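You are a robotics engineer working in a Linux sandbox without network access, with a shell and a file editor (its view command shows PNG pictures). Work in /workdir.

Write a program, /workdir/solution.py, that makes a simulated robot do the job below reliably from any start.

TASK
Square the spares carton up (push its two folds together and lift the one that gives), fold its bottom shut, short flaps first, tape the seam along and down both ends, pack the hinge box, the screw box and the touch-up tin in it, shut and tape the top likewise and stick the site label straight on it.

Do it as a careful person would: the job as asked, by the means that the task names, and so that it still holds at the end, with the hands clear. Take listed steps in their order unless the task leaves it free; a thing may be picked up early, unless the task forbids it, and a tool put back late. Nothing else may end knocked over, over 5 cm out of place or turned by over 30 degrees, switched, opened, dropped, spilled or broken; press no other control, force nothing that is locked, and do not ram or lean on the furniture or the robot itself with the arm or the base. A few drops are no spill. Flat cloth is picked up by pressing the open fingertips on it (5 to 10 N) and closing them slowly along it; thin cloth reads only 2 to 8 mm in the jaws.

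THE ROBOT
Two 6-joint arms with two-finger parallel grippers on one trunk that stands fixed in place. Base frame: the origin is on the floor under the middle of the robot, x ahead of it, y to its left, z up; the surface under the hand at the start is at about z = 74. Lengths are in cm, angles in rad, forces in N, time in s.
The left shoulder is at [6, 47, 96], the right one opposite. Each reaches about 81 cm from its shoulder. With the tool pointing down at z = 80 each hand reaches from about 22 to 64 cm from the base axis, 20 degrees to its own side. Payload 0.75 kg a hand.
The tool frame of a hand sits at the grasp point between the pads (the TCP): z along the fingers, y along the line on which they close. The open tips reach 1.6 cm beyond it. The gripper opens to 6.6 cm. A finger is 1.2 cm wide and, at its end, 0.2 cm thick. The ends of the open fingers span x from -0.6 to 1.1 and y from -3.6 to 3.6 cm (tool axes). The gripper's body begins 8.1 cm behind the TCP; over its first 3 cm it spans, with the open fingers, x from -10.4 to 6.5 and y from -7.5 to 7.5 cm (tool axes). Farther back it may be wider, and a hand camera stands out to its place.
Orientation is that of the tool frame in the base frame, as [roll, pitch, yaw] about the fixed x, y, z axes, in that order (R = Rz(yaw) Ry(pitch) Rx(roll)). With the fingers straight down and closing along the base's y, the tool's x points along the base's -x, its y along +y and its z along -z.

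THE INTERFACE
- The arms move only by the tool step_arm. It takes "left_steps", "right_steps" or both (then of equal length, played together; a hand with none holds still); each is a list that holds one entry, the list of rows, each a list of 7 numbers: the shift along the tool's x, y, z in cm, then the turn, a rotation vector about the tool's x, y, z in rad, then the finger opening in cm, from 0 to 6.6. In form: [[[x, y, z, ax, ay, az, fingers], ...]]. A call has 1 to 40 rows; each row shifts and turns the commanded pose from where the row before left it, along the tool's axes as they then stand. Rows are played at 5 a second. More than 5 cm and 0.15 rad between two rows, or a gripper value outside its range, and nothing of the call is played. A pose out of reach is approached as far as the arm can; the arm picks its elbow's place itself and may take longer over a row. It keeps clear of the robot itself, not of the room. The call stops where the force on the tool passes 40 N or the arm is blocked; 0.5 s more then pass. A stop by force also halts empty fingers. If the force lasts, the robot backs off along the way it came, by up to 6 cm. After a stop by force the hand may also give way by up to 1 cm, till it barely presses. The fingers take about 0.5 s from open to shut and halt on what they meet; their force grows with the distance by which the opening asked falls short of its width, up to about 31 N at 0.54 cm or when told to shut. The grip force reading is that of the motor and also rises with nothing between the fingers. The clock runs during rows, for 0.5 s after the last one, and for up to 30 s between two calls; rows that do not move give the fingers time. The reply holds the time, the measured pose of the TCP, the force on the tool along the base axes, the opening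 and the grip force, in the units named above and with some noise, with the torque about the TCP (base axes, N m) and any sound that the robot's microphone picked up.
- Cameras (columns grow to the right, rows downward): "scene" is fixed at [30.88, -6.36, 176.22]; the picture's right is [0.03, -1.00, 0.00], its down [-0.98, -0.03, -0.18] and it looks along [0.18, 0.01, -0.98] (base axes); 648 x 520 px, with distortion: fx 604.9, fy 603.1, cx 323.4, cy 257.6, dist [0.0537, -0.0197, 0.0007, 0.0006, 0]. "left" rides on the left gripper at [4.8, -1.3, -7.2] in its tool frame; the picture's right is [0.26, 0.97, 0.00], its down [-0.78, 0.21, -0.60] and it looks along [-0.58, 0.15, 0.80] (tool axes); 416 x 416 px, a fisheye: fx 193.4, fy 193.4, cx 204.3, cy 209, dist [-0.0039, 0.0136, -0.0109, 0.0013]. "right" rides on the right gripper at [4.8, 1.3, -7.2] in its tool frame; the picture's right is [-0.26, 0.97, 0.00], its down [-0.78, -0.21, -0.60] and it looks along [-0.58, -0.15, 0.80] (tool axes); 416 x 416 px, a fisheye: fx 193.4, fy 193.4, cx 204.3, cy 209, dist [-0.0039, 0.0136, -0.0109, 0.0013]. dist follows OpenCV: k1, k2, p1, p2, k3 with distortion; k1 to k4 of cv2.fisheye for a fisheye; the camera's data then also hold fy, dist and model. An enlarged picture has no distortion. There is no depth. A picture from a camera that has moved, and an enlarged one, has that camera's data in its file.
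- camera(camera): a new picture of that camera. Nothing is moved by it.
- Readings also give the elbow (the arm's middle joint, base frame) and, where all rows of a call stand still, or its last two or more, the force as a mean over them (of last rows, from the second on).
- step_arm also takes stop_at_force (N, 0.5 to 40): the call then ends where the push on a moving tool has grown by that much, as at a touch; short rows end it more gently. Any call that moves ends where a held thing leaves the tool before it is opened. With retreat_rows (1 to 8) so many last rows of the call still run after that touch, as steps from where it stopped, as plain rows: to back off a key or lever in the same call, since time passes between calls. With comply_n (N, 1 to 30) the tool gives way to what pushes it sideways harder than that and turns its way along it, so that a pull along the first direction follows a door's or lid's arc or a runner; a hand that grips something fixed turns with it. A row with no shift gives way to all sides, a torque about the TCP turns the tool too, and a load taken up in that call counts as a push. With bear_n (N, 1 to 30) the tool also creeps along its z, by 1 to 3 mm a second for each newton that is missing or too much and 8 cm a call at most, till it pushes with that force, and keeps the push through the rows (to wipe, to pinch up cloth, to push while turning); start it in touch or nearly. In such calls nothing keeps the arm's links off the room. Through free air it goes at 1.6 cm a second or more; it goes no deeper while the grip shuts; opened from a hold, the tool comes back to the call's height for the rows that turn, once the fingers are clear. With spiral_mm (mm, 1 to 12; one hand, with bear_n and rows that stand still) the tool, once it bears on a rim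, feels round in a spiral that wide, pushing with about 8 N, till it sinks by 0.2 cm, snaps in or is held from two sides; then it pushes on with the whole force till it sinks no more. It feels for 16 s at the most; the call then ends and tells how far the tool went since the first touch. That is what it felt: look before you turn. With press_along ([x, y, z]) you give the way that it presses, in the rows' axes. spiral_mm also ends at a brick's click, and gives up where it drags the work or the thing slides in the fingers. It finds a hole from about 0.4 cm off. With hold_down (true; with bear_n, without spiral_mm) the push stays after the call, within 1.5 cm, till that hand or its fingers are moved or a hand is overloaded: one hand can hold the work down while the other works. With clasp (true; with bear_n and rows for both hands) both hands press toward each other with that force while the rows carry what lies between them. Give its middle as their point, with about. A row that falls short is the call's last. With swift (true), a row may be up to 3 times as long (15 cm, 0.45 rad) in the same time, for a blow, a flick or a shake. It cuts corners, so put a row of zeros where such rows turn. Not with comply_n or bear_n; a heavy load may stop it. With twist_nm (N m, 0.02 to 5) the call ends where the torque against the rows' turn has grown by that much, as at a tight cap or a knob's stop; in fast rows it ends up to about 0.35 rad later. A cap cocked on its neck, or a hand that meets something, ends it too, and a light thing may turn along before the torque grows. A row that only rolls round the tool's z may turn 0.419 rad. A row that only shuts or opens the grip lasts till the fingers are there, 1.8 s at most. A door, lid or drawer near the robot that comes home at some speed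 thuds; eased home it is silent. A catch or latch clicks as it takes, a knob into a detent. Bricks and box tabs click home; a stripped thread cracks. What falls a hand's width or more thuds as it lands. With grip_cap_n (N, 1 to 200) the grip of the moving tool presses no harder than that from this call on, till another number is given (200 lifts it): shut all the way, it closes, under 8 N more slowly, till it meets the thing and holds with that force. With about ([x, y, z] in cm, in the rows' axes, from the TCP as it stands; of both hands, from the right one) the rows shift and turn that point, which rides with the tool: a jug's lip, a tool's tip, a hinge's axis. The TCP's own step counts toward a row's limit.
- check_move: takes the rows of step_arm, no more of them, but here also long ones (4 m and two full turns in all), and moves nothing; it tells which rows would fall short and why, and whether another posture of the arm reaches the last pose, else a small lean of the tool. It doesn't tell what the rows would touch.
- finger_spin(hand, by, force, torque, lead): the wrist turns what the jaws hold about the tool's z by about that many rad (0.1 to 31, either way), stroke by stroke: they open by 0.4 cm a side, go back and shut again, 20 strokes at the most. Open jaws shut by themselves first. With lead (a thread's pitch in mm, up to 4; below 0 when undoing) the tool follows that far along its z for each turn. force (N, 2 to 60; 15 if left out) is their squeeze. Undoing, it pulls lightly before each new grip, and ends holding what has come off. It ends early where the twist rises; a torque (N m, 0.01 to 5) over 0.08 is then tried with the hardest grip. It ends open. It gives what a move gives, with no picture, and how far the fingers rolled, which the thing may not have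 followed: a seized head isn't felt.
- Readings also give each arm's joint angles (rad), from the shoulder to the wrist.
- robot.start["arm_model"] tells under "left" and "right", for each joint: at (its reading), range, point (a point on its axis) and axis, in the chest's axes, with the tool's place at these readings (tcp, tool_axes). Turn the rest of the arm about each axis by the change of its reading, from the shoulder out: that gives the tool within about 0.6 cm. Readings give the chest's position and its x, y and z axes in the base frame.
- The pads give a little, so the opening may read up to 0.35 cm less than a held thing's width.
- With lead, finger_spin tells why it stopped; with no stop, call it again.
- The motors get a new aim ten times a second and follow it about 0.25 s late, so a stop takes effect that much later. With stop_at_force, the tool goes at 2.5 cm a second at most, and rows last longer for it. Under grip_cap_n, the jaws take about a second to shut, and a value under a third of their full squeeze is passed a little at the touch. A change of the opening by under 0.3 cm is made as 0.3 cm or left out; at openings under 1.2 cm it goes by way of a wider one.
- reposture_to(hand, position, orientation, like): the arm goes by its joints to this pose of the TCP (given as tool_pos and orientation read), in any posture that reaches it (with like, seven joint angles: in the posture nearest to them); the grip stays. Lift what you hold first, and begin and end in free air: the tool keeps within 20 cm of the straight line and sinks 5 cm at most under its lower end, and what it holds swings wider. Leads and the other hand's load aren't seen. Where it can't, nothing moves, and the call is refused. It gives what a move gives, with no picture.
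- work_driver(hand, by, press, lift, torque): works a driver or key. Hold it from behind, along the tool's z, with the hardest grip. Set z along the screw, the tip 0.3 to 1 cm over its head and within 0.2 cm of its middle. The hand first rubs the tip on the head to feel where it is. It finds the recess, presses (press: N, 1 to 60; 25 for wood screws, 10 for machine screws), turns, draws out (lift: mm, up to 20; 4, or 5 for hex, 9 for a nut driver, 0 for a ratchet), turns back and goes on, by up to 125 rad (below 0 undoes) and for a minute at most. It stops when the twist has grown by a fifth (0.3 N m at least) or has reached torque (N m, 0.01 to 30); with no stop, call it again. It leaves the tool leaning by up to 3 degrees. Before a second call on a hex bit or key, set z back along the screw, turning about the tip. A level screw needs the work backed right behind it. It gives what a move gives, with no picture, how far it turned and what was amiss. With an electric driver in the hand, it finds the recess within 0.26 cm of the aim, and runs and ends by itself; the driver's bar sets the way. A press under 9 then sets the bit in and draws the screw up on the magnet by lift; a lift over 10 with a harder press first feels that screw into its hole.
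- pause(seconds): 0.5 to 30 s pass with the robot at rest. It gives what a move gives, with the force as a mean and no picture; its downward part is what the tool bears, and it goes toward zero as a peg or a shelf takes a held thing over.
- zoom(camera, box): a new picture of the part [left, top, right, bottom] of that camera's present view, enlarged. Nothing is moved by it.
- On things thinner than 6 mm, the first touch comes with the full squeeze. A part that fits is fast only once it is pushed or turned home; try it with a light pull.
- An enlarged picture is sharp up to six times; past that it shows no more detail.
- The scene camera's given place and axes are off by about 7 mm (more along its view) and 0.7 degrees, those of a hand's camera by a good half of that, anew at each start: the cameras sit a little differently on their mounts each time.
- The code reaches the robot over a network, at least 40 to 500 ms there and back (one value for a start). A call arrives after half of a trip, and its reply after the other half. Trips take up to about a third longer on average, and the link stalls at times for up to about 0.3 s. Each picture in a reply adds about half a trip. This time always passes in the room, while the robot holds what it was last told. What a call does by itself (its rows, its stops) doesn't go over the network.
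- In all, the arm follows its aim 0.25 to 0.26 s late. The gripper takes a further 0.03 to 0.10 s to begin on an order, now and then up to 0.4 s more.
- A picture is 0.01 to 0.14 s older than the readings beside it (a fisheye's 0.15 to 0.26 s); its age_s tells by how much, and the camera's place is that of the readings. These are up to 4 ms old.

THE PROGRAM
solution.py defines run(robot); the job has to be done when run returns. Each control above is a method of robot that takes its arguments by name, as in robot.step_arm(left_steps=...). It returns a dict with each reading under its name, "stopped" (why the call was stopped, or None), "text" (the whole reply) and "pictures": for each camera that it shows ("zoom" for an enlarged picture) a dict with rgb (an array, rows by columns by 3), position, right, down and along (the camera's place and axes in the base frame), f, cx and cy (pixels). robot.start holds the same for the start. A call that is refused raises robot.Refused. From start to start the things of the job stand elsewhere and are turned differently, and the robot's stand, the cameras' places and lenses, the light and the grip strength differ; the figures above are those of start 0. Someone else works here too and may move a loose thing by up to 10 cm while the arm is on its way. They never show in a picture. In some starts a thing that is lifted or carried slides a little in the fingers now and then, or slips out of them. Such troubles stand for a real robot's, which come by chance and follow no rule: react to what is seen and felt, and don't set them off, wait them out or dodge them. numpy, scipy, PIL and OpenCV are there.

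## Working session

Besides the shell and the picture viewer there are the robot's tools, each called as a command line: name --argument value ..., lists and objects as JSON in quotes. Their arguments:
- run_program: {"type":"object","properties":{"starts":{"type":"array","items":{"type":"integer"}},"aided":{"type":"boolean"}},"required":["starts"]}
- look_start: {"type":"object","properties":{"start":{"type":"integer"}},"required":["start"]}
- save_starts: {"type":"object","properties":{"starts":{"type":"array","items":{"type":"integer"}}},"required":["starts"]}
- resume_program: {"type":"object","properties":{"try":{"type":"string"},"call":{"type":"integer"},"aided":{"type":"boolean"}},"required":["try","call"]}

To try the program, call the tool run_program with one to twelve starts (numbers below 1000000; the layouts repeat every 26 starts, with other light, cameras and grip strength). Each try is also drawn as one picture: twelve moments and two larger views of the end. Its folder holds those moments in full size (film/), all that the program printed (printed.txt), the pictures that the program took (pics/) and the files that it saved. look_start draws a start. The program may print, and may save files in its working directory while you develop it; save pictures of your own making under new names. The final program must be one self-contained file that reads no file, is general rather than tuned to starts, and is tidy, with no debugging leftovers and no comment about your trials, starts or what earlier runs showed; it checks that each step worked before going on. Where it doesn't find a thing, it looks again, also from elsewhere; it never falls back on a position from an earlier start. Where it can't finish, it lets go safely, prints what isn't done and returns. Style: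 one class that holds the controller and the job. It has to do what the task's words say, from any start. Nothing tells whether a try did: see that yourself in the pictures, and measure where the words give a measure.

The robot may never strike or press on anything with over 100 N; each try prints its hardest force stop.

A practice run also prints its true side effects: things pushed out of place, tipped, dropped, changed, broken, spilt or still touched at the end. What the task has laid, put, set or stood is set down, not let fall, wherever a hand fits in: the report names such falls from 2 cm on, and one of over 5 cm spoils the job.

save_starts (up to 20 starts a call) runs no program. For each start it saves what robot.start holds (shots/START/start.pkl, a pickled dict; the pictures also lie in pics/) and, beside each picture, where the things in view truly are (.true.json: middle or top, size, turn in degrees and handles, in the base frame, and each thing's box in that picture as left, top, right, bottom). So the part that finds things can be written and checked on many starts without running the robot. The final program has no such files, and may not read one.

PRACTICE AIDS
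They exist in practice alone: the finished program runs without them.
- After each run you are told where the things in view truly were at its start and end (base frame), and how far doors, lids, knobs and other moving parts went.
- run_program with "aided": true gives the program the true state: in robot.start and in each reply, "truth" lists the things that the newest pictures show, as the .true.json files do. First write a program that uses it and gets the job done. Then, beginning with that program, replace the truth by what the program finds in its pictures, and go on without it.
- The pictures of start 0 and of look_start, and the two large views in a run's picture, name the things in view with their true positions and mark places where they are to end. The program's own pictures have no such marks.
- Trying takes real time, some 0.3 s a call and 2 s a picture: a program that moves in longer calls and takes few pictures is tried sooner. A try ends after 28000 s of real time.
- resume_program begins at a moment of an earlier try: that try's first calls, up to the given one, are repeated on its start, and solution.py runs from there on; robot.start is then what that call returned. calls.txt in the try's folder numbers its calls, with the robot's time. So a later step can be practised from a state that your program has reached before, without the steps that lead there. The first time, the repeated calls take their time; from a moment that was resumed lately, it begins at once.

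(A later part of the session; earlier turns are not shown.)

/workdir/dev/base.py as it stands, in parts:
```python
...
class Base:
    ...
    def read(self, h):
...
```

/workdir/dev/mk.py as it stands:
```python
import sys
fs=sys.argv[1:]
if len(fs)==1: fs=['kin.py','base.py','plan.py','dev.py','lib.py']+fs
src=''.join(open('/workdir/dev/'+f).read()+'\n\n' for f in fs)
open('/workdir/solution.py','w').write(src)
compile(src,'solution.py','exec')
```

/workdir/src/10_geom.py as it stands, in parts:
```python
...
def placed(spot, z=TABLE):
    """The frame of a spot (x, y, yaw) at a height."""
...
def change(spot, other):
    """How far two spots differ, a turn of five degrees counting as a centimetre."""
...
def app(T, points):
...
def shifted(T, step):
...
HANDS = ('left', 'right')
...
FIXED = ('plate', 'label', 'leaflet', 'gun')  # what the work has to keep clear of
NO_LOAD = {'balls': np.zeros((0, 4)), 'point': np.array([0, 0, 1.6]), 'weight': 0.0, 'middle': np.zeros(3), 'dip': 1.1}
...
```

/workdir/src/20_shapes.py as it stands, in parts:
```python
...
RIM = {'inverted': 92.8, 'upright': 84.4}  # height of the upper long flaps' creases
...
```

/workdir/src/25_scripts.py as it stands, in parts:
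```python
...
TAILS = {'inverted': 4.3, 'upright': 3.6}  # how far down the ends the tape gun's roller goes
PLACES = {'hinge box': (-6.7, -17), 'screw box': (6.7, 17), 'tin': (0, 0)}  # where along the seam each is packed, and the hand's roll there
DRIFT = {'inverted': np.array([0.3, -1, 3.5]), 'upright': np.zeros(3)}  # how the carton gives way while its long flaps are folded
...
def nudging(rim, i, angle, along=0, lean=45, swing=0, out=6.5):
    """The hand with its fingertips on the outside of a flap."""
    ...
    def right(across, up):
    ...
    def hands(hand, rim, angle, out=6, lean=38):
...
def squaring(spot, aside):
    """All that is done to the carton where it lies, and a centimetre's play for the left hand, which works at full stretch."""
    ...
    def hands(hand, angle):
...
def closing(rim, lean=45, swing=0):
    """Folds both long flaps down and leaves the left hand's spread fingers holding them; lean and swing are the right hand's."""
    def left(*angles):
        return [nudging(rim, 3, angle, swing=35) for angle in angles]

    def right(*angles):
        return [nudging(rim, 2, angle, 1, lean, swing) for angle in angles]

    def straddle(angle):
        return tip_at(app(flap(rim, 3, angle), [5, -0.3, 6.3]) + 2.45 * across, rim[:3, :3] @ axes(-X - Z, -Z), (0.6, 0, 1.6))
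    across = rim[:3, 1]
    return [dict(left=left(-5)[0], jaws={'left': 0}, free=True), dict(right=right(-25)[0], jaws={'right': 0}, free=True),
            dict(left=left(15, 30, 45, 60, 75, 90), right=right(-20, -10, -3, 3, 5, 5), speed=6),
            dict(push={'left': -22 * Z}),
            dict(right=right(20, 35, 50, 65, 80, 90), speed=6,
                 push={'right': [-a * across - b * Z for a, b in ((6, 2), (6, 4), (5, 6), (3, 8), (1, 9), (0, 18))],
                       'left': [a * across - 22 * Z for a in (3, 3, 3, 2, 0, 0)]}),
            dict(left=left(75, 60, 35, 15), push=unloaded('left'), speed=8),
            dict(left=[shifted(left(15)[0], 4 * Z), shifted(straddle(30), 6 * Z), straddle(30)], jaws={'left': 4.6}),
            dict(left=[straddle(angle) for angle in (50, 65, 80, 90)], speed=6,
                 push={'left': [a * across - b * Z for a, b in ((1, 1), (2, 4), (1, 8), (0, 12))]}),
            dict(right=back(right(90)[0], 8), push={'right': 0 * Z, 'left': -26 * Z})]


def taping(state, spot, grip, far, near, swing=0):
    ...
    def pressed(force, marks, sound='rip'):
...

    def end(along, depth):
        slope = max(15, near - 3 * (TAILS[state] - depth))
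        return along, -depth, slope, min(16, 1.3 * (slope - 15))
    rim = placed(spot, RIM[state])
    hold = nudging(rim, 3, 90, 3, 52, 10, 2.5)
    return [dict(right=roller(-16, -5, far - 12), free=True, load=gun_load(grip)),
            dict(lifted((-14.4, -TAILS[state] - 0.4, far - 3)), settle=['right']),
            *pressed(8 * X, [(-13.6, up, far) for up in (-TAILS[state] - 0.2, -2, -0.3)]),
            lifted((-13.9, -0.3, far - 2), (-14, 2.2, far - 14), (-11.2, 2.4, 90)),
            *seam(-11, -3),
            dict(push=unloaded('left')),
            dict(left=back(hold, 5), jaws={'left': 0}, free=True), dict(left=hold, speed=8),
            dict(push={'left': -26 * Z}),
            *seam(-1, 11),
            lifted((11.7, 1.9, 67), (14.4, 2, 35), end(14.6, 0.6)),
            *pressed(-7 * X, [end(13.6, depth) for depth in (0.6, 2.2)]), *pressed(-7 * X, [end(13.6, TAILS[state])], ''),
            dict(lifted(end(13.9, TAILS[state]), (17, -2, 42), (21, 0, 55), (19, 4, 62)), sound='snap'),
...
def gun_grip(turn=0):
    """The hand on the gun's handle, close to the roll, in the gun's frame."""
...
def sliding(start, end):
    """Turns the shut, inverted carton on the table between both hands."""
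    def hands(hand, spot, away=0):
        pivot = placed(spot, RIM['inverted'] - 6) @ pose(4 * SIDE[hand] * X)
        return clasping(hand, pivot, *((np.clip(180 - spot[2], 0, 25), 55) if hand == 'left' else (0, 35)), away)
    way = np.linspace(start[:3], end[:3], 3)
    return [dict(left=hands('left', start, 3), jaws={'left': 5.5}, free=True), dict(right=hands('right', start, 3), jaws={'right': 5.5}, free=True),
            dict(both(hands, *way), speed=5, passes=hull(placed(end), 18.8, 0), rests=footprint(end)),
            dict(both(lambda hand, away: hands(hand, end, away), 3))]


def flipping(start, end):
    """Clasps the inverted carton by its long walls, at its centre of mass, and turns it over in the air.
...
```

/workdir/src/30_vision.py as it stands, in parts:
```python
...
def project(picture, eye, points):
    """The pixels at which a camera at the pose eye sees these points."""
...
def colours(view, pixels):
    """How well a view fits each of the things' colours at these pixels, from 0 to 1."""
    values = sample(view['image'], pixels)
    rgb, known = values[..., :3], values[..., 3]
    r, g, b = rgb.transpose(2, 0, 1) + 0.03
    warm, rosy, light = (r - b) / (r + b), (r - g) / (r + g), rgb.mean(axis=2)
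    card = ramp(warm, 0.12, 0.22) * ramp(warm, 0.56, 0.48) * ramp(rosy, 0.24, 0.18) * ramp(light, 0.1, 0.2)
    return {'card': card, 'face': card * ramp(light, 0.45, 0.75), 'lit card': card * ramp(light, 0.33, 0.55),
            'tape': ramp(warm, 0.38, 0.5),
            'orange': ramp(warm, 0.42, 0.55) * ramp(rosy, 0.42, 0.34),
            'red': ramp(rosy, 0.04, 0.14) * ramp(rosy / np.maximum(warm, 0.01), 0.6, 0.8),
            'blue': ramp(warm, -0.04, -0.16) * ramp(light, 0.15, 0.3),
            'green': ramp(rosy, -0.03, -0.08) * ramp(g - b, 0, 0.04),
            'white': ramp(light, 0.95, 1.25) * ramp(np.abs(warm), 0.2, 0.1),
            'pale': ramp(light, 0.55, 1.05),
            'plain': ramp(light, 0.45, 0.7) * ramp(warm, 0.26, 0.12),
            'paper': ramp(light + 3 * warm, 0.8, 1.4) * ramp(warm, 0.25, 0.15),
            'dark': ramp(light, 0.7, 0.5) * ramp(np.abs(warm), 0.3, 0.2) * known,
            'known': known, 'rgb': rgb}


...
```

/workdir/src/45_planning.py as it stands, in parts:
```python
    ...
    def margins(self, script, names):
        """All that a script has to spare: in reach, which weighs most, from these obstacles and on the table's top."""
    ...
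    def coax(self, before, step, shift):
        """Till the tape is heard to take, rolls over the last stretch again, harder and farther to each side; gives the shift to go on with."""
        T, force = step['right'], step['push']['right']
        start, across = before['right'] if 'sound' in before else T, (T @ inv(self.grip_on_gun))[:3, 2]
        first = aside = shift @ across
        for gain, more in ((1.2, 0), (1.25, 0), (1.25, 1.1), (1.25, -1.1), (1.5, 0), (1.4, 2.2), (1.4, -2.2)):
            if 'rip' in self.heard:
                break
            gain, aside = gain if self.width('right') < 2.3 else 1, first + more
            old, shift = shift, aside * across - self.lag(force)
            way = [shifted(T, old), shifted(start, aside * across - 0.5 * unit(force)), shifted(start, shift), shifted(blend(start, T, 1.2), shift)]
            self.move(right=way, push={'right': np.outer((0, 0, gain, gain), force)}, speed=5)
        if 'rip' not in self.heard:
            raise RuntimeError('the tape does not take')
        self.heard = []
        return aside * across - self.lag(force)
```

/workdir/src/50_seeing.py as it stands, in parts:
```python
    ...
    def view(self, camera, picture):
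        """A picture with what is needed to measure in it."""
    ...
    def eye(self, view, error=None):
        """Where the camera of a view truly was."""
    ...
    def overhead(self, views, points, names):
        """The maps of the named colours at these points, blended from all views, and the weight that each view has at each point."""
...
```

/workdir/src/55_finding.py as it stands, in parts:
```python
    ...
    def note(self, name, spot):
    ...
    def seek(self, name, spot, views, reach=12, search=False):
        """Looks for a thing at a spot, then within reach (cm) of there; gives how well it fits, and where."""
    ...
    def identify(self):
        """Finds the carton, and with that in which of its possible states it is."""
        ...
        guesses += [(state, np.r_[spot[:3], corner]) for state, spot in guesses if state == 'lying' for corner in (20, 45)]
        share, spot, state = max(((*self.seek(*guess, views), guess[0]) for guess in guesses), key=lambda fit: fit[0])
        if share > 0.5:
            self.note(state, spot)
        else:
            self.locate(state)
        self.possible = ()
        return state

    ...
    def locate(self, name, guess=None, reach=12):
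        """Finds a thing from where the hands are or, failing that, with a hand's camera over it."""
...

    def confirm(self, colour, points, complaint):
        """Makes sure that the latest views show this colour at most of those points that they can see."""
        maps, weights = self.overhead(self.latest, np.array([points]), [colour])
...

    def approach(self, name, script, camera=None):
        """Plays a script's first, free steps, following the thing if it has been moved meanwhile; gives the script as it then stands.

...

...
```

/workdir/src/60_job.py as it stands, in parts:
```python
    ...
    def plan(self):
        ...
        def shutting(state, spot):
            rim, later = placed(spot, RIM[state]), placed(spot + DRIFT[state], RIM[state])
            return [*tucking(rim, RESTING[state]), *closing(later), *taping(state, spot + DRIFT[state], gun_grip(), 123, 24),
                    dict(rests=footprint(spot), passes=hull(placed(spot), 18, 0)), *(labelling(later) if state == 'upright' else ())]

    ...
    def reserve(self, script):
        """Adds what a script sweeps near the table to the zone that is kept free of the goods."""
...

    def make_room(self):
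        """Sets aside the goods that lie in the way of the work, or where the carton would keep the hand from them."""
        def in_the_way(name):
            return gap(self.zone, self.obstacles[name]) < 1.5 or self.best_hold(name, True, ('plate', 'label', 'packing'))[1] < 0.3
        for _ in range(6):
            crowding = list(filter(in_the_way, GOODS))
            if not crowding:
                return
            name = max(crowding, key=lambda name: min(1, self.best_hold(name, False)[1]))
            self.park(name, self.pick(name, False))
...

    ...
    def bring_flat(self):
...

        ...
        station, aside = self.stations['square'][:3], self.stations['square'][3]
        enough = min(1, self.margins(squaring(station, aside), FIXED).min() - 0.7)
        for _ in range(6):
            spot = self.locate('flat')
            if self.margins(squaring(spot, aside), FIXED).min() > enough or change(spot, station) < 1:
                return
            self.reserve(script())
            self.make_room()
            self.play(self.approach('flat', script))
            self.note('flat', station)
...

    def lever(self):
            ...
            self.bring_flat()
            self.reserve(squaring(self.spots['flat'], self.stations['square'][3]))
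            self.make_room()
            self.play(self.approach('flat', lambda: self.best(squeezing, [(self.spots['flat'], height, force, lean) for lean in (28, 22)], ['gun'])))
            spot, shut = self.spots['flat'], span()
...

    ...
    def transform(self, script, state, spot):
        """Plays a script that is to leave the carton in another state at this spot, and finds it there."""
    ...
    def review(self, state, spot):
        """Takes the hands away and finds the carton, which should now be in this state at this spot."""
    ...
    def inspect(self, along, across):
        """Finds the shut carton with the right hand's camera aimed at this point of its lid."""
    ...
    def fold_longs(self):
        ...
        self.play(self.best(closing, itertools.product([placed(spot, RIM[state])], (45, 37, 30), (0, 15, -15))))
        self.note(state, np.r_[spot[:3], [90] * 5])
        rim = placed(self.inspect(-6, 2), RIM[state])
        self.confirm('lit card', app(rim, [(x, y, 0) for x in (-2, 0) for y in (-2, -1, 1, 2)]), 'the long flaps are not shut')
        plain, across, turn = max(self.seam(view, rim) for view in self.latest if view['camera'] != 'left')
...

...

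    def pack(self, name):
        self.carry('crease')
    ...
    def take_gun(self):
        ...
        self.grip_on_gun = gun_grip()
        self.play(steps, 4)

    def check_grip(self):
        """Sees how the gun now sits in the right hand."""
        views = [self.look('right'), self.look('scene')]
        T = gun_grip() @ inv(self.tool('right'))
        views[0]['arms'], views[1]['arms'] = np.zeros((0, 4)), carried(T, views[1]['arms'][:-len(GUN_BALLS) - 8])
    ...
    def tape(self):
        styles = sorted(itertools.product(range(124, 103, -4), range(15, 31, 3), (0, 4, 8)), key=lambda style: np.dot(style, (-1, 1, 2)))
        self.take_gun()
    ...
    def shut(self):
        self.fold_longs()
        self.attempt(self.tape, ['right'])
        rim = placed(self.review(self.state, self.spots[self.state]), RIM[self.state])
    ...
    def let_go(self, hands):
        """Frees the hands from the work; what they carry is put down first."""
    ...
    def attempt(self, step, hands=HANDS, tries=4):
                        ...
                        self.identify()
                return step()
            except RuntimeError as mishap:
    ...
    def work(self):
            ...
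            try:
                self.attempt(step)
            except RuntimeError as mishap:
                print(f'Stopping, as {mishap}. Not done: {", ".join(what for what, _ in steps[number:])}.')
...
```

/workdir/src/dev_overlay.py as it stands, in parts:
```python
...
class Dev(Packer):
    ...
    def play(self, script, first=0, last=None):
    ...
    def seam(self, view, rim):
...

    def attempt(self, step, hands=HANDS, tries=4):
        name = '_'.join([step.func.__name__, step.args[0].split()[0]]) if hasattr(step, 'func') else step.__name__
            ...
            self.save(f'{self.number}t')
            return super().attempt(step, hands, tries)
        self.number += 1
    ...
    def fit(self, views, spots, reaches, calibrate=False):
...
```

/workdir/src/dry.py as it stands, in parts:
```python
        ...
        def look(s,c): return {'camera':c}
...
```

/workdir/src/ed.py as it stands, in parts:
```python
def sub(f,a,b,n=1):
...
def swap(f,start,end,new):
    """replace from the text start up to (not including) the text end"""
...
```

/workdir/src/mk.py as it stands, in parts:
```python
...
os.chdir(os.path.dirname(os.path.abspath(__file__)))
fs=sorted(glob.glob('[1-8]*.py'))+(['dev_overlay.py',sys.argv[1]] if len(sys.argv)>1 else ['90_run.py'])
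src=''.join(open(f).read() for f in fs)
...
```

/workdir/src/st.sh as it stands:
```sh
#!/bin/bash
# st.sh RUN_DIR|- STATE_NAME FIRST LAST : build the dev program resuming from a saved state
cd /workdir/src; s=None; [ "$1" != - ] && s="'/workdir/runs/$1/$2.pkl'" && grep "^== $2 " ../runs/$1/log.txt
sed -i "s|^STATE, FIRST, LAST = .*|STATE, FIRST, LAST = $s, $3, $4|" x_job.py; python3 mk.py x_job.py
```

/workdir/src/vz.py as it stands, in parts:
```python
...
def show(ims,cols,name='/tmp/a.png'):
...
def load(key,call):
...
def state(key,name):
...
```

View /tmp/a.png

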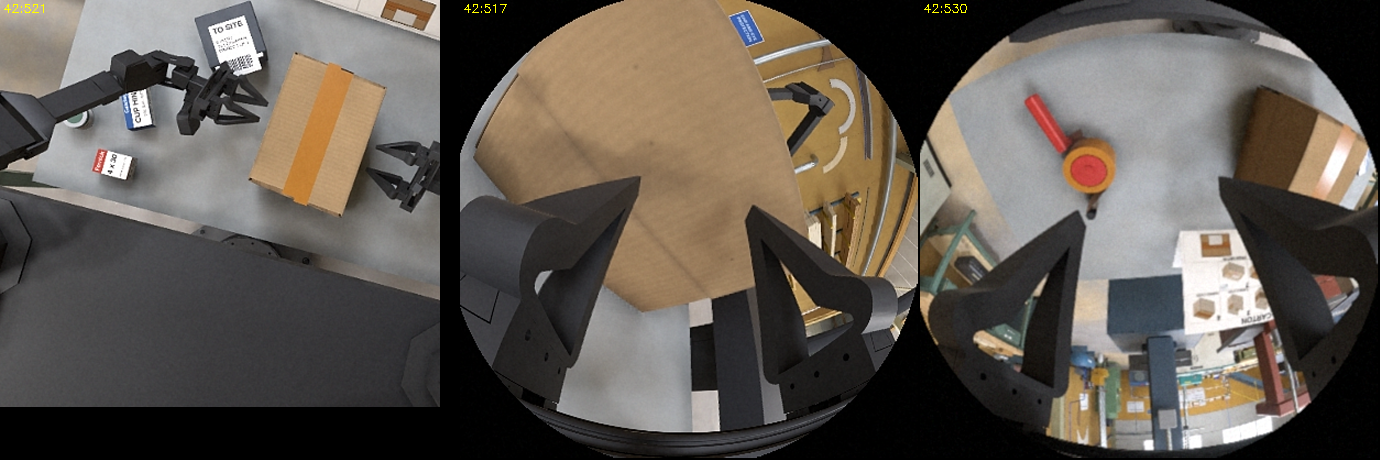

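```bash
cd /workdir; for r in 092_start63 092_start69 093_start48 093_start53 093_start55 093_start42; do echo "$r $(grep -o "'flip': array([^)]*)" runs/$r/log.txt) $(grep -o "('shut', 'inverted'): array([^)]*)" runs/$r/log.txt)"; awk '/^#### 7/{on=1} /^#### 8/{on=0} on && /find|identify|tight/' runs/$r/log.txt | sed -e 's/np.float64//g' -e 's/  */ /g' | cut -c1-130; done; cd src; cat > /tmp/t1.py <<'E'
exec(open('/workdir/src/pl.py').read())
for key in ('092_63','092_69','093_48','093_53','093_55','093_42'):
  for nm in ('7','8'):
    try: s=state(key,nm)
    except Exception: continue
    run,st=key.split('_'); cs=[int(f.split('/')[-1][:4]) for f in sorted(glob.glob(f'/workdir/runs/{run}_start{st}/dump/*.pkl'))]; cs=[c for c in cs if s.calls-3<c<=s.calls]
    vs=[load(key,c) for c in cs]; b=vs[-1][0]; rim=placed(s.spots[s.state],RIM['inverted'])
    P=np.array([app(rim,[(a,y,0) for a in range(-9,10)]) for y in (-5,0,5)])
    m,w=b.overhead([v[1] for v in vs],P,['tape','orange','lit card'])
    print(key,nm,s.state,{k:m[k].mean(1).round(2) for k in m})
E
python3 /tmp/t1.py
```

```text
092_start63 'flip': array([ 40., -10., 175.]) ('shut', 'inverted'): array([ 36.36,   1.6 , 151.13])
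092_start69 'flip': array([ 40., -10., 175.]) ('shut', 'inverted'): array([ 41.68,  -3.79, 146.17])
 find inverted share [1.] [ 42.4 -3.9 145.9 90.9 90. 90. 90. 90. ] true [ 42.4 -3.9 147. 90.7 90. 90. 90.2 90.3]
 find inverted share [0.97] [ 43.8 -10.2 173.9 90.7 90. 90. 90. 90. ] true [ 43.8 -10.1 174. 90.7 90. 90. 90.2 90.3]
 find inverted share [0.99] [ 43.9 -10.2 174.7 90.8 90. 90. 90. 90. ] true [ 43.8 -10.1 174. 90.7 90. 90. 90.2 90.3]
 find upright share [0.98] [ 40. -10.1 174.8 90. 1.8 1.3 1. 3. ] true [ 39.9 -10. 175. 90.7 1.1 -0. 0.3 0.7]
093_start48 'flip': array([ 38.03,  -8.02, 174.61]) ('shut', 'inverted'): array([ 41.9 ,  -5.65, 147.14])
 find inverted share [1.] [ 42.3 -6.1 143.4 87.4 90. 90. 90. 90. ] true [ 41.7 -5.8 145. 87.9 90. 90. 90.2 90.3]
 find inverted share [0.87] [ 41.4 -7.8 174.4 89.1 90. 90. 90. 90. ] true [ 40.8 -7.8 175. 87.9 90. 90. 90.2 90.3]
 find inverted share [0.8 0.8] [ 41.4 -7.8 174.6 88.9 90. 90. 90. 90. ] true [ 40.8 -7.8 175. 87.9 90. 90. 90.2 90.3]
 identify upright [('inverted', (0.82)), ('upright', (0.94))] [ 38.1 -8.1 174.3 92.3 0.6 2.8 0.5 2.3] true [ 38. -8. 174. 87.9 1.1
093_start53 'flip': array([ 39.78,  -8.67, 174.03]) ('shut', 'inverted'): array([ 41.65,  -5.81, 147.07])
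 find inverted share [0.94] [ 41.4 -6.6 142.6 88.9 90. 90. 90. 90. ] true [ 40.7 -6.6 143. 88.5 90. 90. 90.2 90.3]
 find inverted share [0.92] [ 40.2 -8.2 173.5 89.5 90. 90. 90. 90. ] true [ 39.5 -8.4 174. 88.5 90. 90. 90.2 90.3]
 find inverted share [0.92] [ 40.2 -8.2 173.7 89.3 90. 90. 90. 90. ] true [ 39.5 -8.4 174. 88.5 90. 90. 90.2 90.3]
 identify upright [('inverted', (0.87)), ('upright', (0.94))] [ 40. -8.7 173.6 91.9 0.9 1.7 0.5 2.3] true [ 39.6 -8.8 173. 88.4 0.
093_start55 'flip': array([ 40.21,  -9.01, 175.18]) ('shut', 'inverted'): array([ 39.39, -11.61, 155.  ])
 find inverted share [0.91] [ 40.8 -13.1 152.4 87.7 90. 90. 90. 90. ] true [ 40.1 -13.5 152. 87.9 90. 90. 90.2 90.3]
 find inverted share [0.92] [ 40.9 -8.9 174.2 88.8 90. 90. 90. 90. ] true [ 40.3 -9.5 174. 87.9 90. 90. 90.2 90.3]
 find inverted share [0.93] [ 40.9 -8.9 174.4 88.6 90. 90. 90. 90. ] true [ 40.3 -9.5 174. 87.9 90. 90. 90.2 90.3]
 identify upright [('inverted', (0.87)), ('upright', (0.97))] [ 40.7 -9.2 174.6 92.3 1.7 2. 1.3 2.3] true [ 40.6 -9.7 174. 87.8 0.
093_start42 'flip': array([ 39.79, -10.04, 175.19]) ('shut', 'inverted'): array([ 39.42, -11.71, 155.14])
 find inverted share [0.9] [ 41.3 -11. 155.2 88.1 90. 90. 90. 90. ] true [ 40.5 -11.2 155. 87.7 90. 90. 90.2 90.3]
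 find inverted share [0.8] [ 42.7 -10.3 174.7 89. 90. 90. 90. 90. ] true [ 41.8 -10.4 175. 87.7 90. 90. 90.2 90.3]
 find inverted share [0.84] [ 42.7 -10.3 174.9 88.7 90. 90. 90. 90. ] true [ 41.8 -10.4 175. 87.7 90. 90. 90.2 90.3]
 identify upright [('inverted', (0.8)), ('inverted', (0.79)), ('upright', (0.82))] [ 42.7 -9.5 174.7 87.7 1.7 1.1 -3.5 5.6] true [
092_69 7 inverted {'tape': array([0.  , 0.82, 0.  ], dtype=float32), 'orange': array([0.  , 0.49, 0.  ], dtype=float32), 'lit card': array([0.99, 0.65, 0.99], dtype=float32)}
092_69 8 upright {'tape': array([0.98, 0.84, 0.26], dtype=float32), 'orange': array([0.78, 0.5 , 0.13], dtype=float32), 'lit card': array([0.  , 0.  , 0.36], dtype=float32)}
093_48 7 inverted {'tape': array([0.  , 0.99, 0.  ], dtype=float32), 'orange': array([0.  , 0.99, 0.  ], dtype=float32), 'lit card': array([0.99, 0.  , 0.98], dtype=float32)}
093_48 8 upright {'tape': array([0.24, 0.19, 0.08], dtype=float32), 'orange': array([0.09, 0.08, 0.06], dtype=float32), 'lit card': array([0.39, 0.37, 0.72], dtype=float32)}
093_53 7 inverted {'tape': array([0.  , 0.99, 0.  ], dtype=float32), 'orange': array([0.  , 0.99, 0.  ], dtype=float32), 'lit card': array([0.99, 0.  , 0.98], dtype=float32)}
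093_53 8 upright {'tape': array([0.3 , 0.24, 0.07], dtype=float32), 'orange': array([0.16, 0.15, 0.04], dtype=float32), 'lit card': array([0.21, 0.44, 0.65], dtype=float32)}
093_55 7 inverted {'tape': array([0.  , 0.94, 0.  ], dtype=float32), 'orange': array([0.  , 0.92, 0.  ], dtype=float32), 'lit card': array([0.99, 0.08, 0.98], dtype=float32)}
093_55 8 upright {'tape': array([0.21, 0.23, 0.08], dtype=float32), 'orange': array([0.08, 0.1 , 0.04], dtype=float32), 'lit card': array([0.12, 0.35, 0.63], dtype=float32)}
093_42 7 inverted {'tape': array([0.  , 0.97, 0.  ], dtype=float32), 'orange': array([0.  , 0.74, 0.  ], dtype=float32), 'lit card': array([0.99, 0.36, 0.98], dtype=float32)}
093_42 8 upright {'tape': array([0.  , 0.91, 0.  ], dtype=float32), 'orange': array([0.  , 0.63, 0.  ], dtype=float32), 'lit card': array([0.99, 0.51, 0.99], dtype=float32)}
```

```bash
cd /workdir/src; sed -i "s/'lit card': card \* ramp(light, 0.33, 0.55)/'lit card': ramp(warm, 0.12, 0.22) * ramp(light, 0.33, 0.55)/" 30_vision.py; python3 /tmp/t1.py | sed -e "s/{.*'lit card'//" -e 's/, dtype=float32//' | tr '\n' ' '; cat > /tmp/t2.py <<'E'
exec(open('/workdir/src/pl.py').read())
ims=[]
for key in ('093_48','093_53','093_55'):
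    s=state(key,'14'); run,st=key.split('_')
    c=[int(f.split('/')[-1][:4]) for f in sorted(glob.glob(f'/workdir/runs/{run}_start{st}/dump/*scene.pkl'))][-1]
    b,v,d=load(key,c); print(key,c,b.seek('label',b.spots['label'],[v]))
    u=project(v['picture'],b.eye(v),placed(b.spots['label'],81)[None,:3,3])[0].astype(int); ims.append(cv2.resize(v['picture']['rgb'][u[1]-60:u[1]+60,u[0]-60:u[0]+60],None,fx=2,fy=2))
    cs=[int(f.split('/')[-1][:4]) for f in sorted(glob.glob(f'/workdir/runs/{run}_start{st}/dump/*.pkl'))]
    ims.append(cv2.resize(v['picture']['rgb'][170:410,220:500],None,fx=1,fy=1))
show(ims,6)
E
python3 /tmp/t2.py
```

```text
092_69 7 inverted : array([0.99, 0.99, 0.99])} 092_69 8 upright : array([0.  , 0.  , 0.36])} 093_48 7 inverted : array([0.99, 0.99, 0.98])} 093_48 8 upright : array([0.39, 0.37, 0.72])} 093_53 7 inverted : array([0.99, 0.99, 0.98])} 093_53 8 upright : array([0.21, 0.44, 0.65])} 093_55 7 inverted : array([0.99, 0.98, 0.98])} 093_55 8 upright : array([0.12, 0.35, 0.63])} 093_42 7 inverted : array([0.99, 0.98, 0.98])} 093_42 8 upright : array([0.99, 0.99, 0.99])} 093_48 510 (np.float64(0.14814814814814814), array([ 45.  ,  36.24, -17.14]))
093_53 531 (np.float64(0.1891891891891892), array([60.27, 13.11,  6.76]))
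093_55 553 (0.0, array([ 56.47,  18.48, -13.4 ]))
```

View /tmp/a.png

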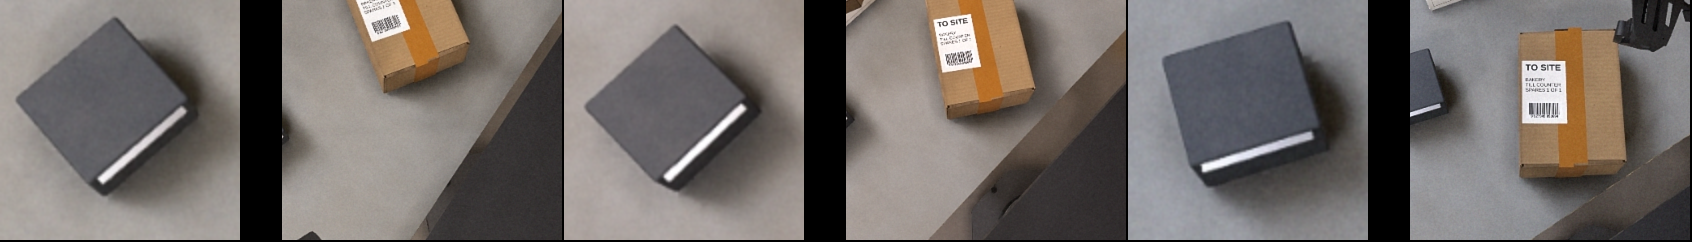

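```bash
cd /workdir/src; cat > /tmp/e1.py <<'E'
from ed import *
# closing: back the carton by its wall
swap('25_scripts.py', '''    across = rim[:3, 1]
    return [dict(left=left(-5)[0]''', '''            dict(right=right(20, 35, 50''', '''    across = rim[:3, 1]
    return [dict(left=left(-5)[0], jaws={'left': 0}, free=True), dict(right=backing(3), jaws={'right': 0}, free=True),
            dict(left=left(15, 30, 45, 60, 75, 90), right=[backing(1), backing(0)], speed=6),
            dict(push={'left': -22 * Z}),
            dict(right=[backing(1.5), *right(-12, 3)], speed=8),
''')
sub('25_scripts.py', '''    def straddle(angle):''', '''    def backing(away):
        return shifted(nudging(rim, 2, 0, 1, lean, swing, -1.2), away * across)

    def straddle(angle):''')
# taping
sub('25_scripts.py', '''        slope = max(15, near - 3 * (TAILS[state] - depth))
        return along, -depth, slope, min(16, 1.3 * (slope - 15))''', '''        slope = max(min(near, 15), near - 3 * (TAILS[state] - depth))
        return along, -depth, slope, np.clip(1.3 * (slope - 15), 0, 16)''')
sub('25_scripts.py', "*pressed(8 * X,", "*pressed(7 * X,")
sub('25_scripts.py', "(-14, 2.2, far - 14), (-11.2, 2.4, 90))", "(-14, 2.2, far - 14), (-12.4, 2.5, 105), (-11.2, 2.4, 90))")
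sub('45_planning.py', "(1.5, 0), (1.4, 2.2), (1.4, -2.2))", "(1.5, 0), (1.5, 1.5), (1.5, -1.5))")
sub('60_job.py', "gun_grip(), 123, 24)", "gun_grip(), 141, NEAR[state])")
sub('25_scripts.py', "PLACES = {", "NEAR = {'inverted': 14, 'upright': 23}  # the gun's usual slope at the near end\nPLACES = {")
swap('60_job.py', "        rim = placed(self.inspect(-6, 2), RIM[state])", "    def pack(", '''
    def find_seam(self):
        state = self.state
        rim = placed(self.inspect(-6, 2), RIM[state])
        self.confirm('lit card', app(rim, [(x, y, 0) for x in (-2, 0) for y in (-2, -1, 1, 2)]), 'the long flaps are not shut')
        plain, across, turn = max(self.seam(view, rim) for view in self.latest if view['camera'] != 'left')
        if plain > 2:
            self.note(state, self.spots[state] + np.r_[across * rim[:2, 1], turn, [0] * 5])

    def turn_over(self):
        def script(spot):
            return flipping(spot, station)
        station = self.stations['flip']
        if self.state == 'inverted':
            for _ in range(3):
                if abs(self.spots['inverted'][2] - station[2]) < 8 and self.serves(self.spots['inverted'], station, script):
                    break
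                self.play(self.approach('inverted', lambda: sliding(self.spots['inverted'], station)))
                self.review('inverted', np.r_[station, [90] * 5])
            self.make_room(script(self.spots['inverted']))
            self.transform(self.approach('inverted', lambda: script(self.spots['inverted'])), 'upright', np.r_[station, 90, 0, 0, 0, 0])

''')
sub('60_job.py', '''        self.note(state, np.r_[spot[:3], [90] * 5])
''', '''        self.note(state, np.r_[spot[:3], [90] * 5])
        self.find_seam()
''')
sub('60_job.py', '''    def make_room(self):
        """Sets aside the goods that lie in the way of the work, or where the carton would keep the hand from them."""''', '''    def serves(self, spot, station, script):
        """Whether a script that is planned for a station can as well be played at this spot."""
        here, there = (self.margins(script(place), FIXED).min() for place in (spot, station))
        return here > min(1, there - 0.7) or change(spot, station) < 1

    def make_room(self, script=()):
        """Sets aside the goods that lie in the way of the work, this script included, or where the carton would keep the hand from them."""''')
sub('60_job.py', '''('plate', 'label', 'packing'))[1] < 0.3
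''', '''('plate', 'label', 'packing'))[1] < 0.3
        self.reserve(script)
''')
sub('60_job.py', '''        enough = min(1, self.margins(squaring(station, aside), FIXED).min() - 0.7)
        for _ in range(6):
            spot = self.locate('flat')
            if self.margins(squaring(spot, aside), FIXED).min() > enough or change(spot, station) < 1:
                return
            self.reserve(script())
            self.make_room()
''', '''        for _ in range(6):
            if self.serves(self.locate('flat'), station, lambda spot: squaring(spot, aside)):
                return
            self.make_room(script())
''')
sub('60_job.py', '''            self.reserve(squaring(self.spots['flat'], self.stations['square'][3]))
            self.make_room()
''', '''            self.make_room(squaring(self.spots['flat'], self.stations['square'][3]))
''')
sub('25_scripts.py', '''    """Turns the shut, inverted carton on the table between both hands."""''', '''    """Slides the shut, inverted carton between both hands; along its seam it follows them only while it turns."""''')
sub('25_scripts.py', '''    way = np.linspace(start[:3], end[:3], 3)
''', '''    way = np.linspace(start[:3], end[:3], 3)
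    way[1, 2] = min(way[1, 2], end[2] - 12)
''')
sub('60_job.py', "range(124, 103, -4), range(15, 31, 3), (0, 4, 8))", "range(142, 112, -4), range(9, 31, 3), (0, 4, 8))")
sub('60_job.py', "self.attempt(self.tape, ['right'])", "self.attempt(self.tape, self.find_seam, ['right'])")
swap('60_job.py', "    def attempt(", "                return step()", '''    def attempt(self, step, check, hands=HANDS, tries=4):
        """Does a step; after a mishap it frees these hands, checks how things stand and starts the step anew."""
        for number in range(tries):
            try:
                if number:
                    self.let_go(hands)
                if number and self.stations:
                    check()
''')
sub('60_job.py', "                self.attempt(step)\n", "                self.attempt(step, self.identify)\n")
sub('dev_overlay.py', "def attempt(self, step, hands=HANDS, tries=4):", "def attempt(self, step, check, hands=HANDS, tries=4):")
sub('dev_overlay.py', "super().attempt(step, hands, tries)", "super().attempt(step, check, hands, tries)", 2)
sub('60_job.py', '''            self.play(steps, 4)

    def stick''', '''            self.play(steps, 4)
            if self.seek('label', self.spots['label'], [self.look('scene')])[0] > 0.55:
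                self.load['left'] = NO_LOAD
                raise RuntimeError('the label is still on its feeder')

    def stick''')
swap('55_finding.py', "    def confirm(", "    def approach(", '''    def shows(self, colour, points):
        """The share of this colour at those of the points that the latest views can see; 0.5 if they see none."""
        maps, weights = self.overhead(self.latest, np.array([points]), [colour])
        return np.average(maps[colour], weights=weights.sum(axis=0)) if weights.max() > 1 else 0.5

    def confirm(self, colour, points, complaint):
        if self.shows(colour, points) < 0.35:
            raise RuntimeError(complaint)

''')
sub('55_finding.py', '''key=lambda fit: fit[0])
        if share > 0.5:''', '''key=lambda fit: fit[0])
        if self.possible == tuple(RIM):
            shut = self.shows('lit card', app(placed(spot, RIM['inverted']), [(x, y, 0) for x in range(-9, 10) for y in (-5, 0, 5)])) > 0.85
            state = 'inverted' if shut else 'upright'
            share, spot = self.seek(state, np.r_[spot[:3], self.spots[state][3:]], views)
        if share > 0.5:''')
E
PYTHONPATH=. python3 /tmp/e1.py; cat dry.py dryall.sh
```

```text
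"""Whole job on a stand-in robot with perception stubbed: python3 dry.py LAYOUTS (uses ../solution.py dev build)."""
import sys,os,pickle,time,traceback,numpy as np
sys.path.insert(0,'/workdir/src'); import fake
LAY=pickle.load(open('/workdir/layouts.pkl','rb'))
src=compile(open('/workdir/solution.py').read(),'solution.py','exec')
for i in map(int,sys.argv[1:]):
    os.makedirs(f'/tmp/dry/{i}',exist_ok=True); os.chdir(f'/tmp/dry/{i}')
    if os.path.exists('log.txt'): os.remove('log.txt')
    G={'__name__':'solution'}; exec(src,G); Dev=G['Dev']; G['STIFFNESS']=G['STIFFNESS']*1e4; G['TRAIL_UP']=G['TRAIL_UP']*0; G['TRAIL_DOWN']=G['TRAIL_DOWN']*0
    class Dry(Dev):
        def survey(s):
            sp,(f,l)=LAY[i]
            f=20.7 if i in (16,19) else 35.7 if i in (12,13,24) else 30.7 if i in (0,20,25) else 25.7
            if i==1: l=48
            s.edges=(f,l)
            for n,v in sp.items(): s.note(n,v)
            s.withdraw()
        def check_grip(s): pass
        def look(s,c): return {'camera':c}
        def seam(s,*a): return (0,0,0)
        def find(s,n,*a,**k): s.note(n,s.spots[n]); return True
        def seek(s,n,*a,**k): return (1 if n==s.state else 0), s.spots[n]
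        def call(s,name,**k):
            r=Dev.call(s,name,**k); s.heard+=['rip','snap']; return r
        def width(s,h):
            if s.jaw[h]>0: return s.jaw[h]
            f=sys._getframe(1)
            if f.f_code.co_name=='check_width': return G['GOODS'][f.f_locals['name']][1]
            return 2.2 if f.f_code.co_name=='take_gun' or s.load[h]['weight'] else 0.25
        def confirm(s,*a): pass
        def label_error(s,*a): return np.zeros(3)
    if os.path.exists('/workdir/src/dry_extra.py'): exec(open('/workdir/src/dry_extra.py').read())
    G['Dev']=Dry; G['STATE'],G['FIRST'],G['LAST'],G['PEEK']=None,0,99,False; G['print']=lambda *a,**k: print(*a,**k) if k else None
    f=fake.Fake(G,pickle.load(open(f'/workdir/shots/{i}/start.pkl','rb'))); t=time.time()
    G['run'](f)
    bad=[l.strip()[:230] for l in open('log.txt') if l.startswith(('FAILED','TROUBLE','  tight'))]
    bad=list(dict.fromkeys(bad))
    print(i,round(f.t),'s cpu',round(time.time()-t),*['\n    '+x for x in bad],flush=True)
#!/bin/bash
cd /workdir/src; export OMP_NUM_THREADS=1; a=(); b=(); n=0
for i in ${@:-$(seq 0 25)}; do ((n++%2)) && b+=($i) || a+=($i); done
timeout 560 python3 dry.py ${a[@]} >/tmp/o1 2>&1 & timeout 560 python3 dry.py ${b[@]} >/tmp/o2 2>&1; wait; cat /tmp/o1 /tmp/o2 | cut -c1-${W:-220}
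```

```bash
cd /workdir/src; sed -i "s/        def confirm(s,\*a): pass/        def confirm(s,*a): pass\n        def shows(s,*a): return 0/" dry.py; ./st.sh - - 0 99; W=170 ./dryall.sh
```

```text
0 849 s cpu 23
2 830 s cpu 36
4 830 s cpu 24
6 858 s cpu 23
8 822 s cpu 29 
    tight bring_flat:1776 c7leaflet=-0.4
10 805 s cpu 19
12 828 s cpu 17
14 824 s cpu 26
16 837 s cpu 24 
    tight bring_flat:1776 c2leaflet=-0.4
18 839 s cpu 17
20 838 s cpu 17
22 828 s cpu 17
24 812 s cpu 14
1 810 s cpu 27
3 811 s cpu 28
5 869 s cpu 43 
    tight fold_longs:1866 l11plate#10=-0.5 r10sing=0.6 
    tight tape:1937 r26plate#24=-1.0
7 823 s cpu 33
9 812 s cpu 28
11 875 s cpu 28 
    tight fold_longs:1866 l11plate#10=-0.5 r10sing=0.6 
    tight tape:1937 r0leaflet#21=-1.3 r1leaflet#21=-1.4 r2leaflet#21=-1.3 r24plate#14=-0.3 r26plate#24=-1.0
13 794 s cpu 18
15 852 s cpu 31 
    tight tape:1937 r26plate#24=-0.3
17 803 s cpu 16
19 866 s cpu 24 
    tight stand_up:1841 l2plate#18=-0.2
21 843 s cpu 17
23 849 s cpu 17
25 852 s cpu 13
```

run_program --starts '[31,34,35,38,42,45,49,63,70,41,28,47]' --aided true

```text
start 31: the program ran to its end; ended at 460 s after 224 calls; force stops 1, the hardest at 40 N; side effects: site carton right is still touched; site carton left is still touched; picture: runs/095_start31/film.png
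truly, at the start (base frame, cm): spares carton middle [37.1, -19.2, 74.2], turned -88.0 degrees; hinge box middle [44.0, 6.7, 75.8], turned -87.0 degrees; spares carton inside top [32.7, -19.3, 82.8], turned -88.0 degrees; screw box middle [33.9, 4.1, 75.9], turned -132.0 degrees; touch-up tin middle [36.5, 21.0, 76.0], turned 161.0 degrees; site label middle [52.0, 13.2, 81.5], turned -87.0 degrees; spares carton left wall middle [37.0, -15.6, 74.9], turned to 2.0 degrees (shut 90.0, open 0.0); spares carton left top flap middle [46.0, -15.3, 74.9], turned to 0.0 degrees (shut 90.0, open 0.0); spares carton left bottom flap middle [28.0, -15.9, 74.9], turned to 0.0 degrees (shut 90.0, open 0.0); spares carton front top flap middle [46.5, -18.8, 74.2], turned to 0.0 degrees (shut 90.0, open 0.0); spares carton front bottom flap middle [27.7, -19.5, 74.2], turned to 0.0 degrees (shut 90.0, open 0.0); spares carton back wall middle [37.7, -36.1, 75.2], turned to 178.0 degrees (shut 90.0, open 0.0); label feeder middle [54.6, 13.3, 77.7], turned -87.0 degrees; spares carton back top flap middle [47.1, -35.8, 75.2], turned to 0.0 degrees (shut 90.0, open 0.0); spares carton back bottom flap middle [28.3, -36.4, 75.2], turned to 0.0 degrees (shut 90.0, open 0.0); carton leaflet middle [72.6, -13.4, 87.3], turned -91.0 degrees
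truly, at the end (base frame, cm): hinge box middle [57.1, 31.0, 75.8], turned 89.0 degrees; spares carton inside top [40.4, -12.1, 82.9], turned -85.0 degrees; screw box middle [47.3, 27.2, 75.9], turned 1.0 degrees; touch-up tin middle [37.0, 31.3, 76.0], turned 161.0 degrees; site label middle [52.0, 13.2, 81.5], turned -87.0 degrees; spares carton left wall middle [44.6, -8.2, 74.9], turned to 2.0 degrees (shut 90.0, open 0.0); spares carton left bottom flap middle [35.6, -9.0, 74.9], turned to 0.0 degrees (shut 90.0, open 0.0); spares carton right bottom flap middle [37.6, -32.9, 74.5], turned to -0.0 degrees (shut 90.0, open 0.0); spares carton back wall middle [46.2, -28.7, 75.2], turned to 178.0 degrees (shut 90.0, open 0.0); spares carton left top flap middle [53.5, -7.5, 74.9], turned to 0.0 degrees (shut 90.0, open 0.0); spares carton right top flap middle [55.5, -31.4, 74.5], turned to 0.2 degrees (shut 90.0, open 0.0); spares carton front bottom flap middle [35.5, -12.5, 74.2], turned to 0.0 degrees (shut 90.0, open 0.0); spares carton back bottom flap middle [36.9, -29.4, 75.2], turned to 0.0 degrees (shut 90.0, open 0.0); red tape gun middle [52.2, -57.2, 76.9], turned 18.0 degrees; spares carton back top flap middle [55.6, -27.9, 75.2], turned to 0.0 degrees (shut 90.0, open 0.0); spares carton front top flap middle [54.2, -11.0, 74.2], turned to 0.3 degrees (shut 90.0, open 0.0)
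truly, parts that move: spares carton left wall turns from 90 (shut) to 0 (open) degrees: 2 at the start, 2 to 12 on the way, 2 at the end; spares carton left top flap turns from 90 (shut) to 0 (open) degrees: 0 at the start, 0 to 0 on the way, 0 at the end; spares carton left bottom flap turns from 90 (shut) to 0 (open) degrees: 0 at the start, 0 to 0 on the way, 0 at the end; spares carton front top flap turns from 90 (shut) to 0 (open) degrees: 0 at the start, 0 to 0.3 on the way, 0.3 at the end; spares carton front bottom flap turns from 90 (shut) to 0 (open) degrees: 0 at the start, 0 to 0 on the way, 0 at the end; spares carton back wall turns from 90 (shut) to 0 (open) degrees: 178 at the start, 168 to 178 on the way, 178 at the end; spares carton back top flap turns from 90 (shut) to 0 (open) degrees: 0 at the start, 0 to 0 on the way, 0 at the end; spares carton back bottom flap turns from 90 (shut) to 0 (open) degrees: 0 at the start, 0 to 0 on the way, 0 at the end

start 34: the program ran to its end; ended at 1201 s after 525 calls; force stops 0; side effects: none; picture: runs/095_start34/film.png
truly, at the start (base frame, cm): spares carton middle [44.9, -9.4, 74.2], turned -71.0 degrees; hinge box middle [46.7, 29.8, 75.8], turned -106.0 degrees; spares carton inside top [40.7, -10.9, 82.8], turned -71.0 degrees; screw box middle [32.3, 16.5, 75.9], turned 173.0 degrees; touch-up tin middle [29.8, 31.0, 76.0], turned -164.0 degrees; site label middle [53.5, 14.7, 81.5], turned -91.0 degrees; spares carton left bottom flap middle [35.2, -9.1, 74.9], turned to 0.0 degrees (shut 90.0, open 0.0); spares carton front bottom flap middle [36.0, -12.5, 74.2], turned to 0.0 degrees (shut 90.0, open 0.0); label feeder middle [56.1, 14.6, 77.7], turned -91.0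 degrees; spares carton left wall middle [43.7, -6.1, 74.9], turned to 2.0 degrees (shut 90.0, open 0.0); spares carton left top flap middle [52.2, -3.1, 74.9], turned to 0.0 degrees (shut 90.0, open 0.0); spares carton back bottom flap middle [41.7, -28.5, 75.2], turned to 0.0 degrees (shut 90.0, open 0.0); spares carton front top flap middle [53.7, -6.2, 74.2], turned to 0.0 degrees (shut 90.0, open 0.0); spares carton back wall middle [50.5, -25.4, 75.2], turned to 178.0 degrees (shut 90.0, open 0.0); spares carton back top flap middle [59.4, -22.3, 75.2], turned to 0.0 degrees (shut 90.0, open 0.0)
truly, at the end (base frame, cm): spares carton middle [35.0, -20.4, 79.2], turned 143.0 degrees; site label middle [43.0, -10.1, 84.5], turned -128.0 degrees; spares carton front top flap middle [37.6, -17.0, 84.3], turned to 90.1 degrees (shut 90.0, open 0.0); red tape gun middle [46.2, -49.2, 76.9], turned 6.0 degrees; spares carton left top flap middle [46.2, -18.2, 83.9], turned to 90.0 degrees (shut 90.0, open 0.0); spares carton left wall middle [49.7, -20.6, 79.2], turned to 87.8 degrees (shut 90.0, open 0.0); spares carton right top flap middle [33.8, -8.4, 83.9], turned to 90.0 degrees (shut 90.0, open 0.0); spares carton back top flap middle [42.4, -9.6, 84.3], turned to 90.3 degrees (shut 90.0, open 0.0)
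truly, parts that move: spares carton left bottom flap turns from 90 (shut) to 0 (open) degrees: 0 at the start, -16.3 to 138.4 on the way, 89.7 at the end; spares carton front bottom flap turns from 90 (shut) to 0 (open) degrees: 0 at the start, -2.4 to 90.3 on the way, 90 at the end; spares carton left wall turns from 90 (shut) to 0 (open) degrees: 2 at the start, 2 to 135 on the way, 87.8 at the end; spares carton left top flap turns from 90 (shut) to 0 (open) degrees: 0 at the start, 0 to 129.8 on the way, 90 at the end; spares carton back bottom flap turns from 90 (shut) to 0 (open) degrees: 0 at the start, -0.2 to 90.3 on the way, 90 at the end; spares carton front top flap turns from 90 (shut) to 0 (open) degrees: 0 at the start, -2.7 to 90.3 on the way, 90.1 at the end; spares carton back wall turns from 90 (shut) to 0 (open) degrees: 178 at the start, 45 to 178 on the way, 92.2 at the end; spares carton back top flap turns from 90 (shut) to 0 (open) degrees: 0 at the start, -1 to 90.3 on the way, 90.3 at the end
The carton is packed, taped and labelled.

start 35: the program ran to its end; ended at 285 s after 133 calls; force stops 0; side effects: site carton left is still touched; picture: runs/095_start35/film.png
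truly, at the start (base frame, cm): spares carton middle [43.4, -3.6, 74.2], turned -106.0 degrees; hinge box middle [36.6, 25.3, 75.8], turned -12.0 degrees; spares carton inside top [39.2, -2.4, 82.8], turned -106.0 degrees; screw box middle [42.5, 33.8, 75.9], turned 91.0 degrees; touch-up tin middle [32.5, 34.3, 76.0], turned -15.0 degrees; site label middle [50.5, 23.0, 81.5], turned -90.0 degrees; spares carton left bottom flap middle [35.8, 2.3, 74.9], turned to 0.0 degrees (shut 90.0, open 0.0); spares carton front bottom flap middle [34.4, -1.0, 74.2], turned to 0.0 degrees (shut 90.0, open 0.0); spares carton back bottom flap middle [29.8, -17.3, 75.2], turned to 0.0 degrees (shut 90.0, open 0.0); spares carton left wall middle [44.4, -0.2, 74.9], turned to 2.0 degrees (shut 90.0, open 0.0); label feeder middle [53.1, 23.0, 77.7], turned -90.0 degrees; spares carton back wall middle [38.8, -19.9, 75.2], turned to 178.0 degrees (shut 90.0, open 0.0); spares carton left top flap middle [53.1, -2.7, 74.9], turned to 0.0 degrees (shut 90.0, open 0.0); spares carton front top flap middle [52.5, -6.1, 74.2], turned to 0.0 degrees (shut 90.0, open 0.0); spares carton back top flap middle [47.8, -22.5, 75.2], turned to 0.0 degrees (shut 90.0, open 0.0)
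truly, at the end (base frame, cm): hinge box middle [56.4, 36.9, 75.8], turned 0.0 degrees; spares carton inside top [39.6, 0.6, 82.9], turned -76.0 degrees; screw box middle [42.5, 33.8, 75.9], turned 91.0 degrees; touch-up tin middle [32.5, 34.3, 76.0], turned -15.0 degrees; site label middle [50.5, 23.0, 81.5], turned -90.0 degrees; spares carton left wall middle [43.1, 5.1, 74.9], turned to 2.0 degrees (shut 90.0, open 0.0); spares carton left bottom flap middle [34.4, 3.0, 74.9], turned to 0.0 degrees (shut 90.0, open 0.0); spares carton back wall middle [48.0, -14.8, 75.2], turned to 178.0 degrees (shut 90.0, open 0.0); spares carton right top flap middle [57.6, -16.1, 74.5], turned to -0.0 degrees (shut 90.0, open 0.0); spares carton left top flap middle [51.9, 7.2, 74.9], turned to 0.0 degrees (shut 90.0, open 0.0); spares carton front bottom flap middle [34.9, -0.6, 74.2], turned to 0.1 degrees (shut 90.0, open 0.0); spares carton back bottom flap middle [38.9, -17.1, 75.2], turned to 0.0 degrees (shut 90.0, open 0.0); red tape gun middle [40.9, -43.3, 76.9], turned 5.0 degrees; label feeder middle [53.1, 23.0, 77.7], turned -90.0 degrees; spares carton back top flap middle [57.1, -12.6, 75.2], turned to 0.0 degrees (shut 90.0, open 0.0); spares carton front top flap middle [53.1, 3.9, 74.2], turned to 0.0 degrees (shut 90.0, open 0.0)
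truly, parts that move: spares carton left bottom flap turns from 90 (shut) to 0 (open) degrees: 0 at the start, 0 to 0 on the way, 0 at the end; spares carton front bottom flap turns from 90 (shut) to 0 (open) degrees: 0 at the start, 0 to 0.1 on the way, 0.1 at the end; spares carton back bottom flap turns from 90 (shut) to 0 (open) degrees: 0 at the start, 0 to 0 on the way, 0 at the end; spares carton left wall turns from 90 (shut) to 0 (open) degrees: 2 at the start, 2 to 2 on the way, 2 at the end; spares carton back wall turns from 90 (shut) to 0 (open) degrees: 178 at the start, 178 to 178 on the way, 178 at the end; spares carton left top flap turns from 90 (shut) to 0 (open) degrees: 0 at the start, 0 to 0 on the way, 0 at the end; spares carton front top flap turns from 90 (shut) to 0 (open) degrees: 0 at the start, 0 to 0 on the way, 0 at the end; spares carton back top flap turns from 90 (shut) to 0 (open) degrees: 0 at the start, 0 to 0 on the way, 0 at the end

start 38: the program ran to its end; ended at 1453 s after 570 calls; force stops 0; side effects: none; picture: runs/095_start38/film.png
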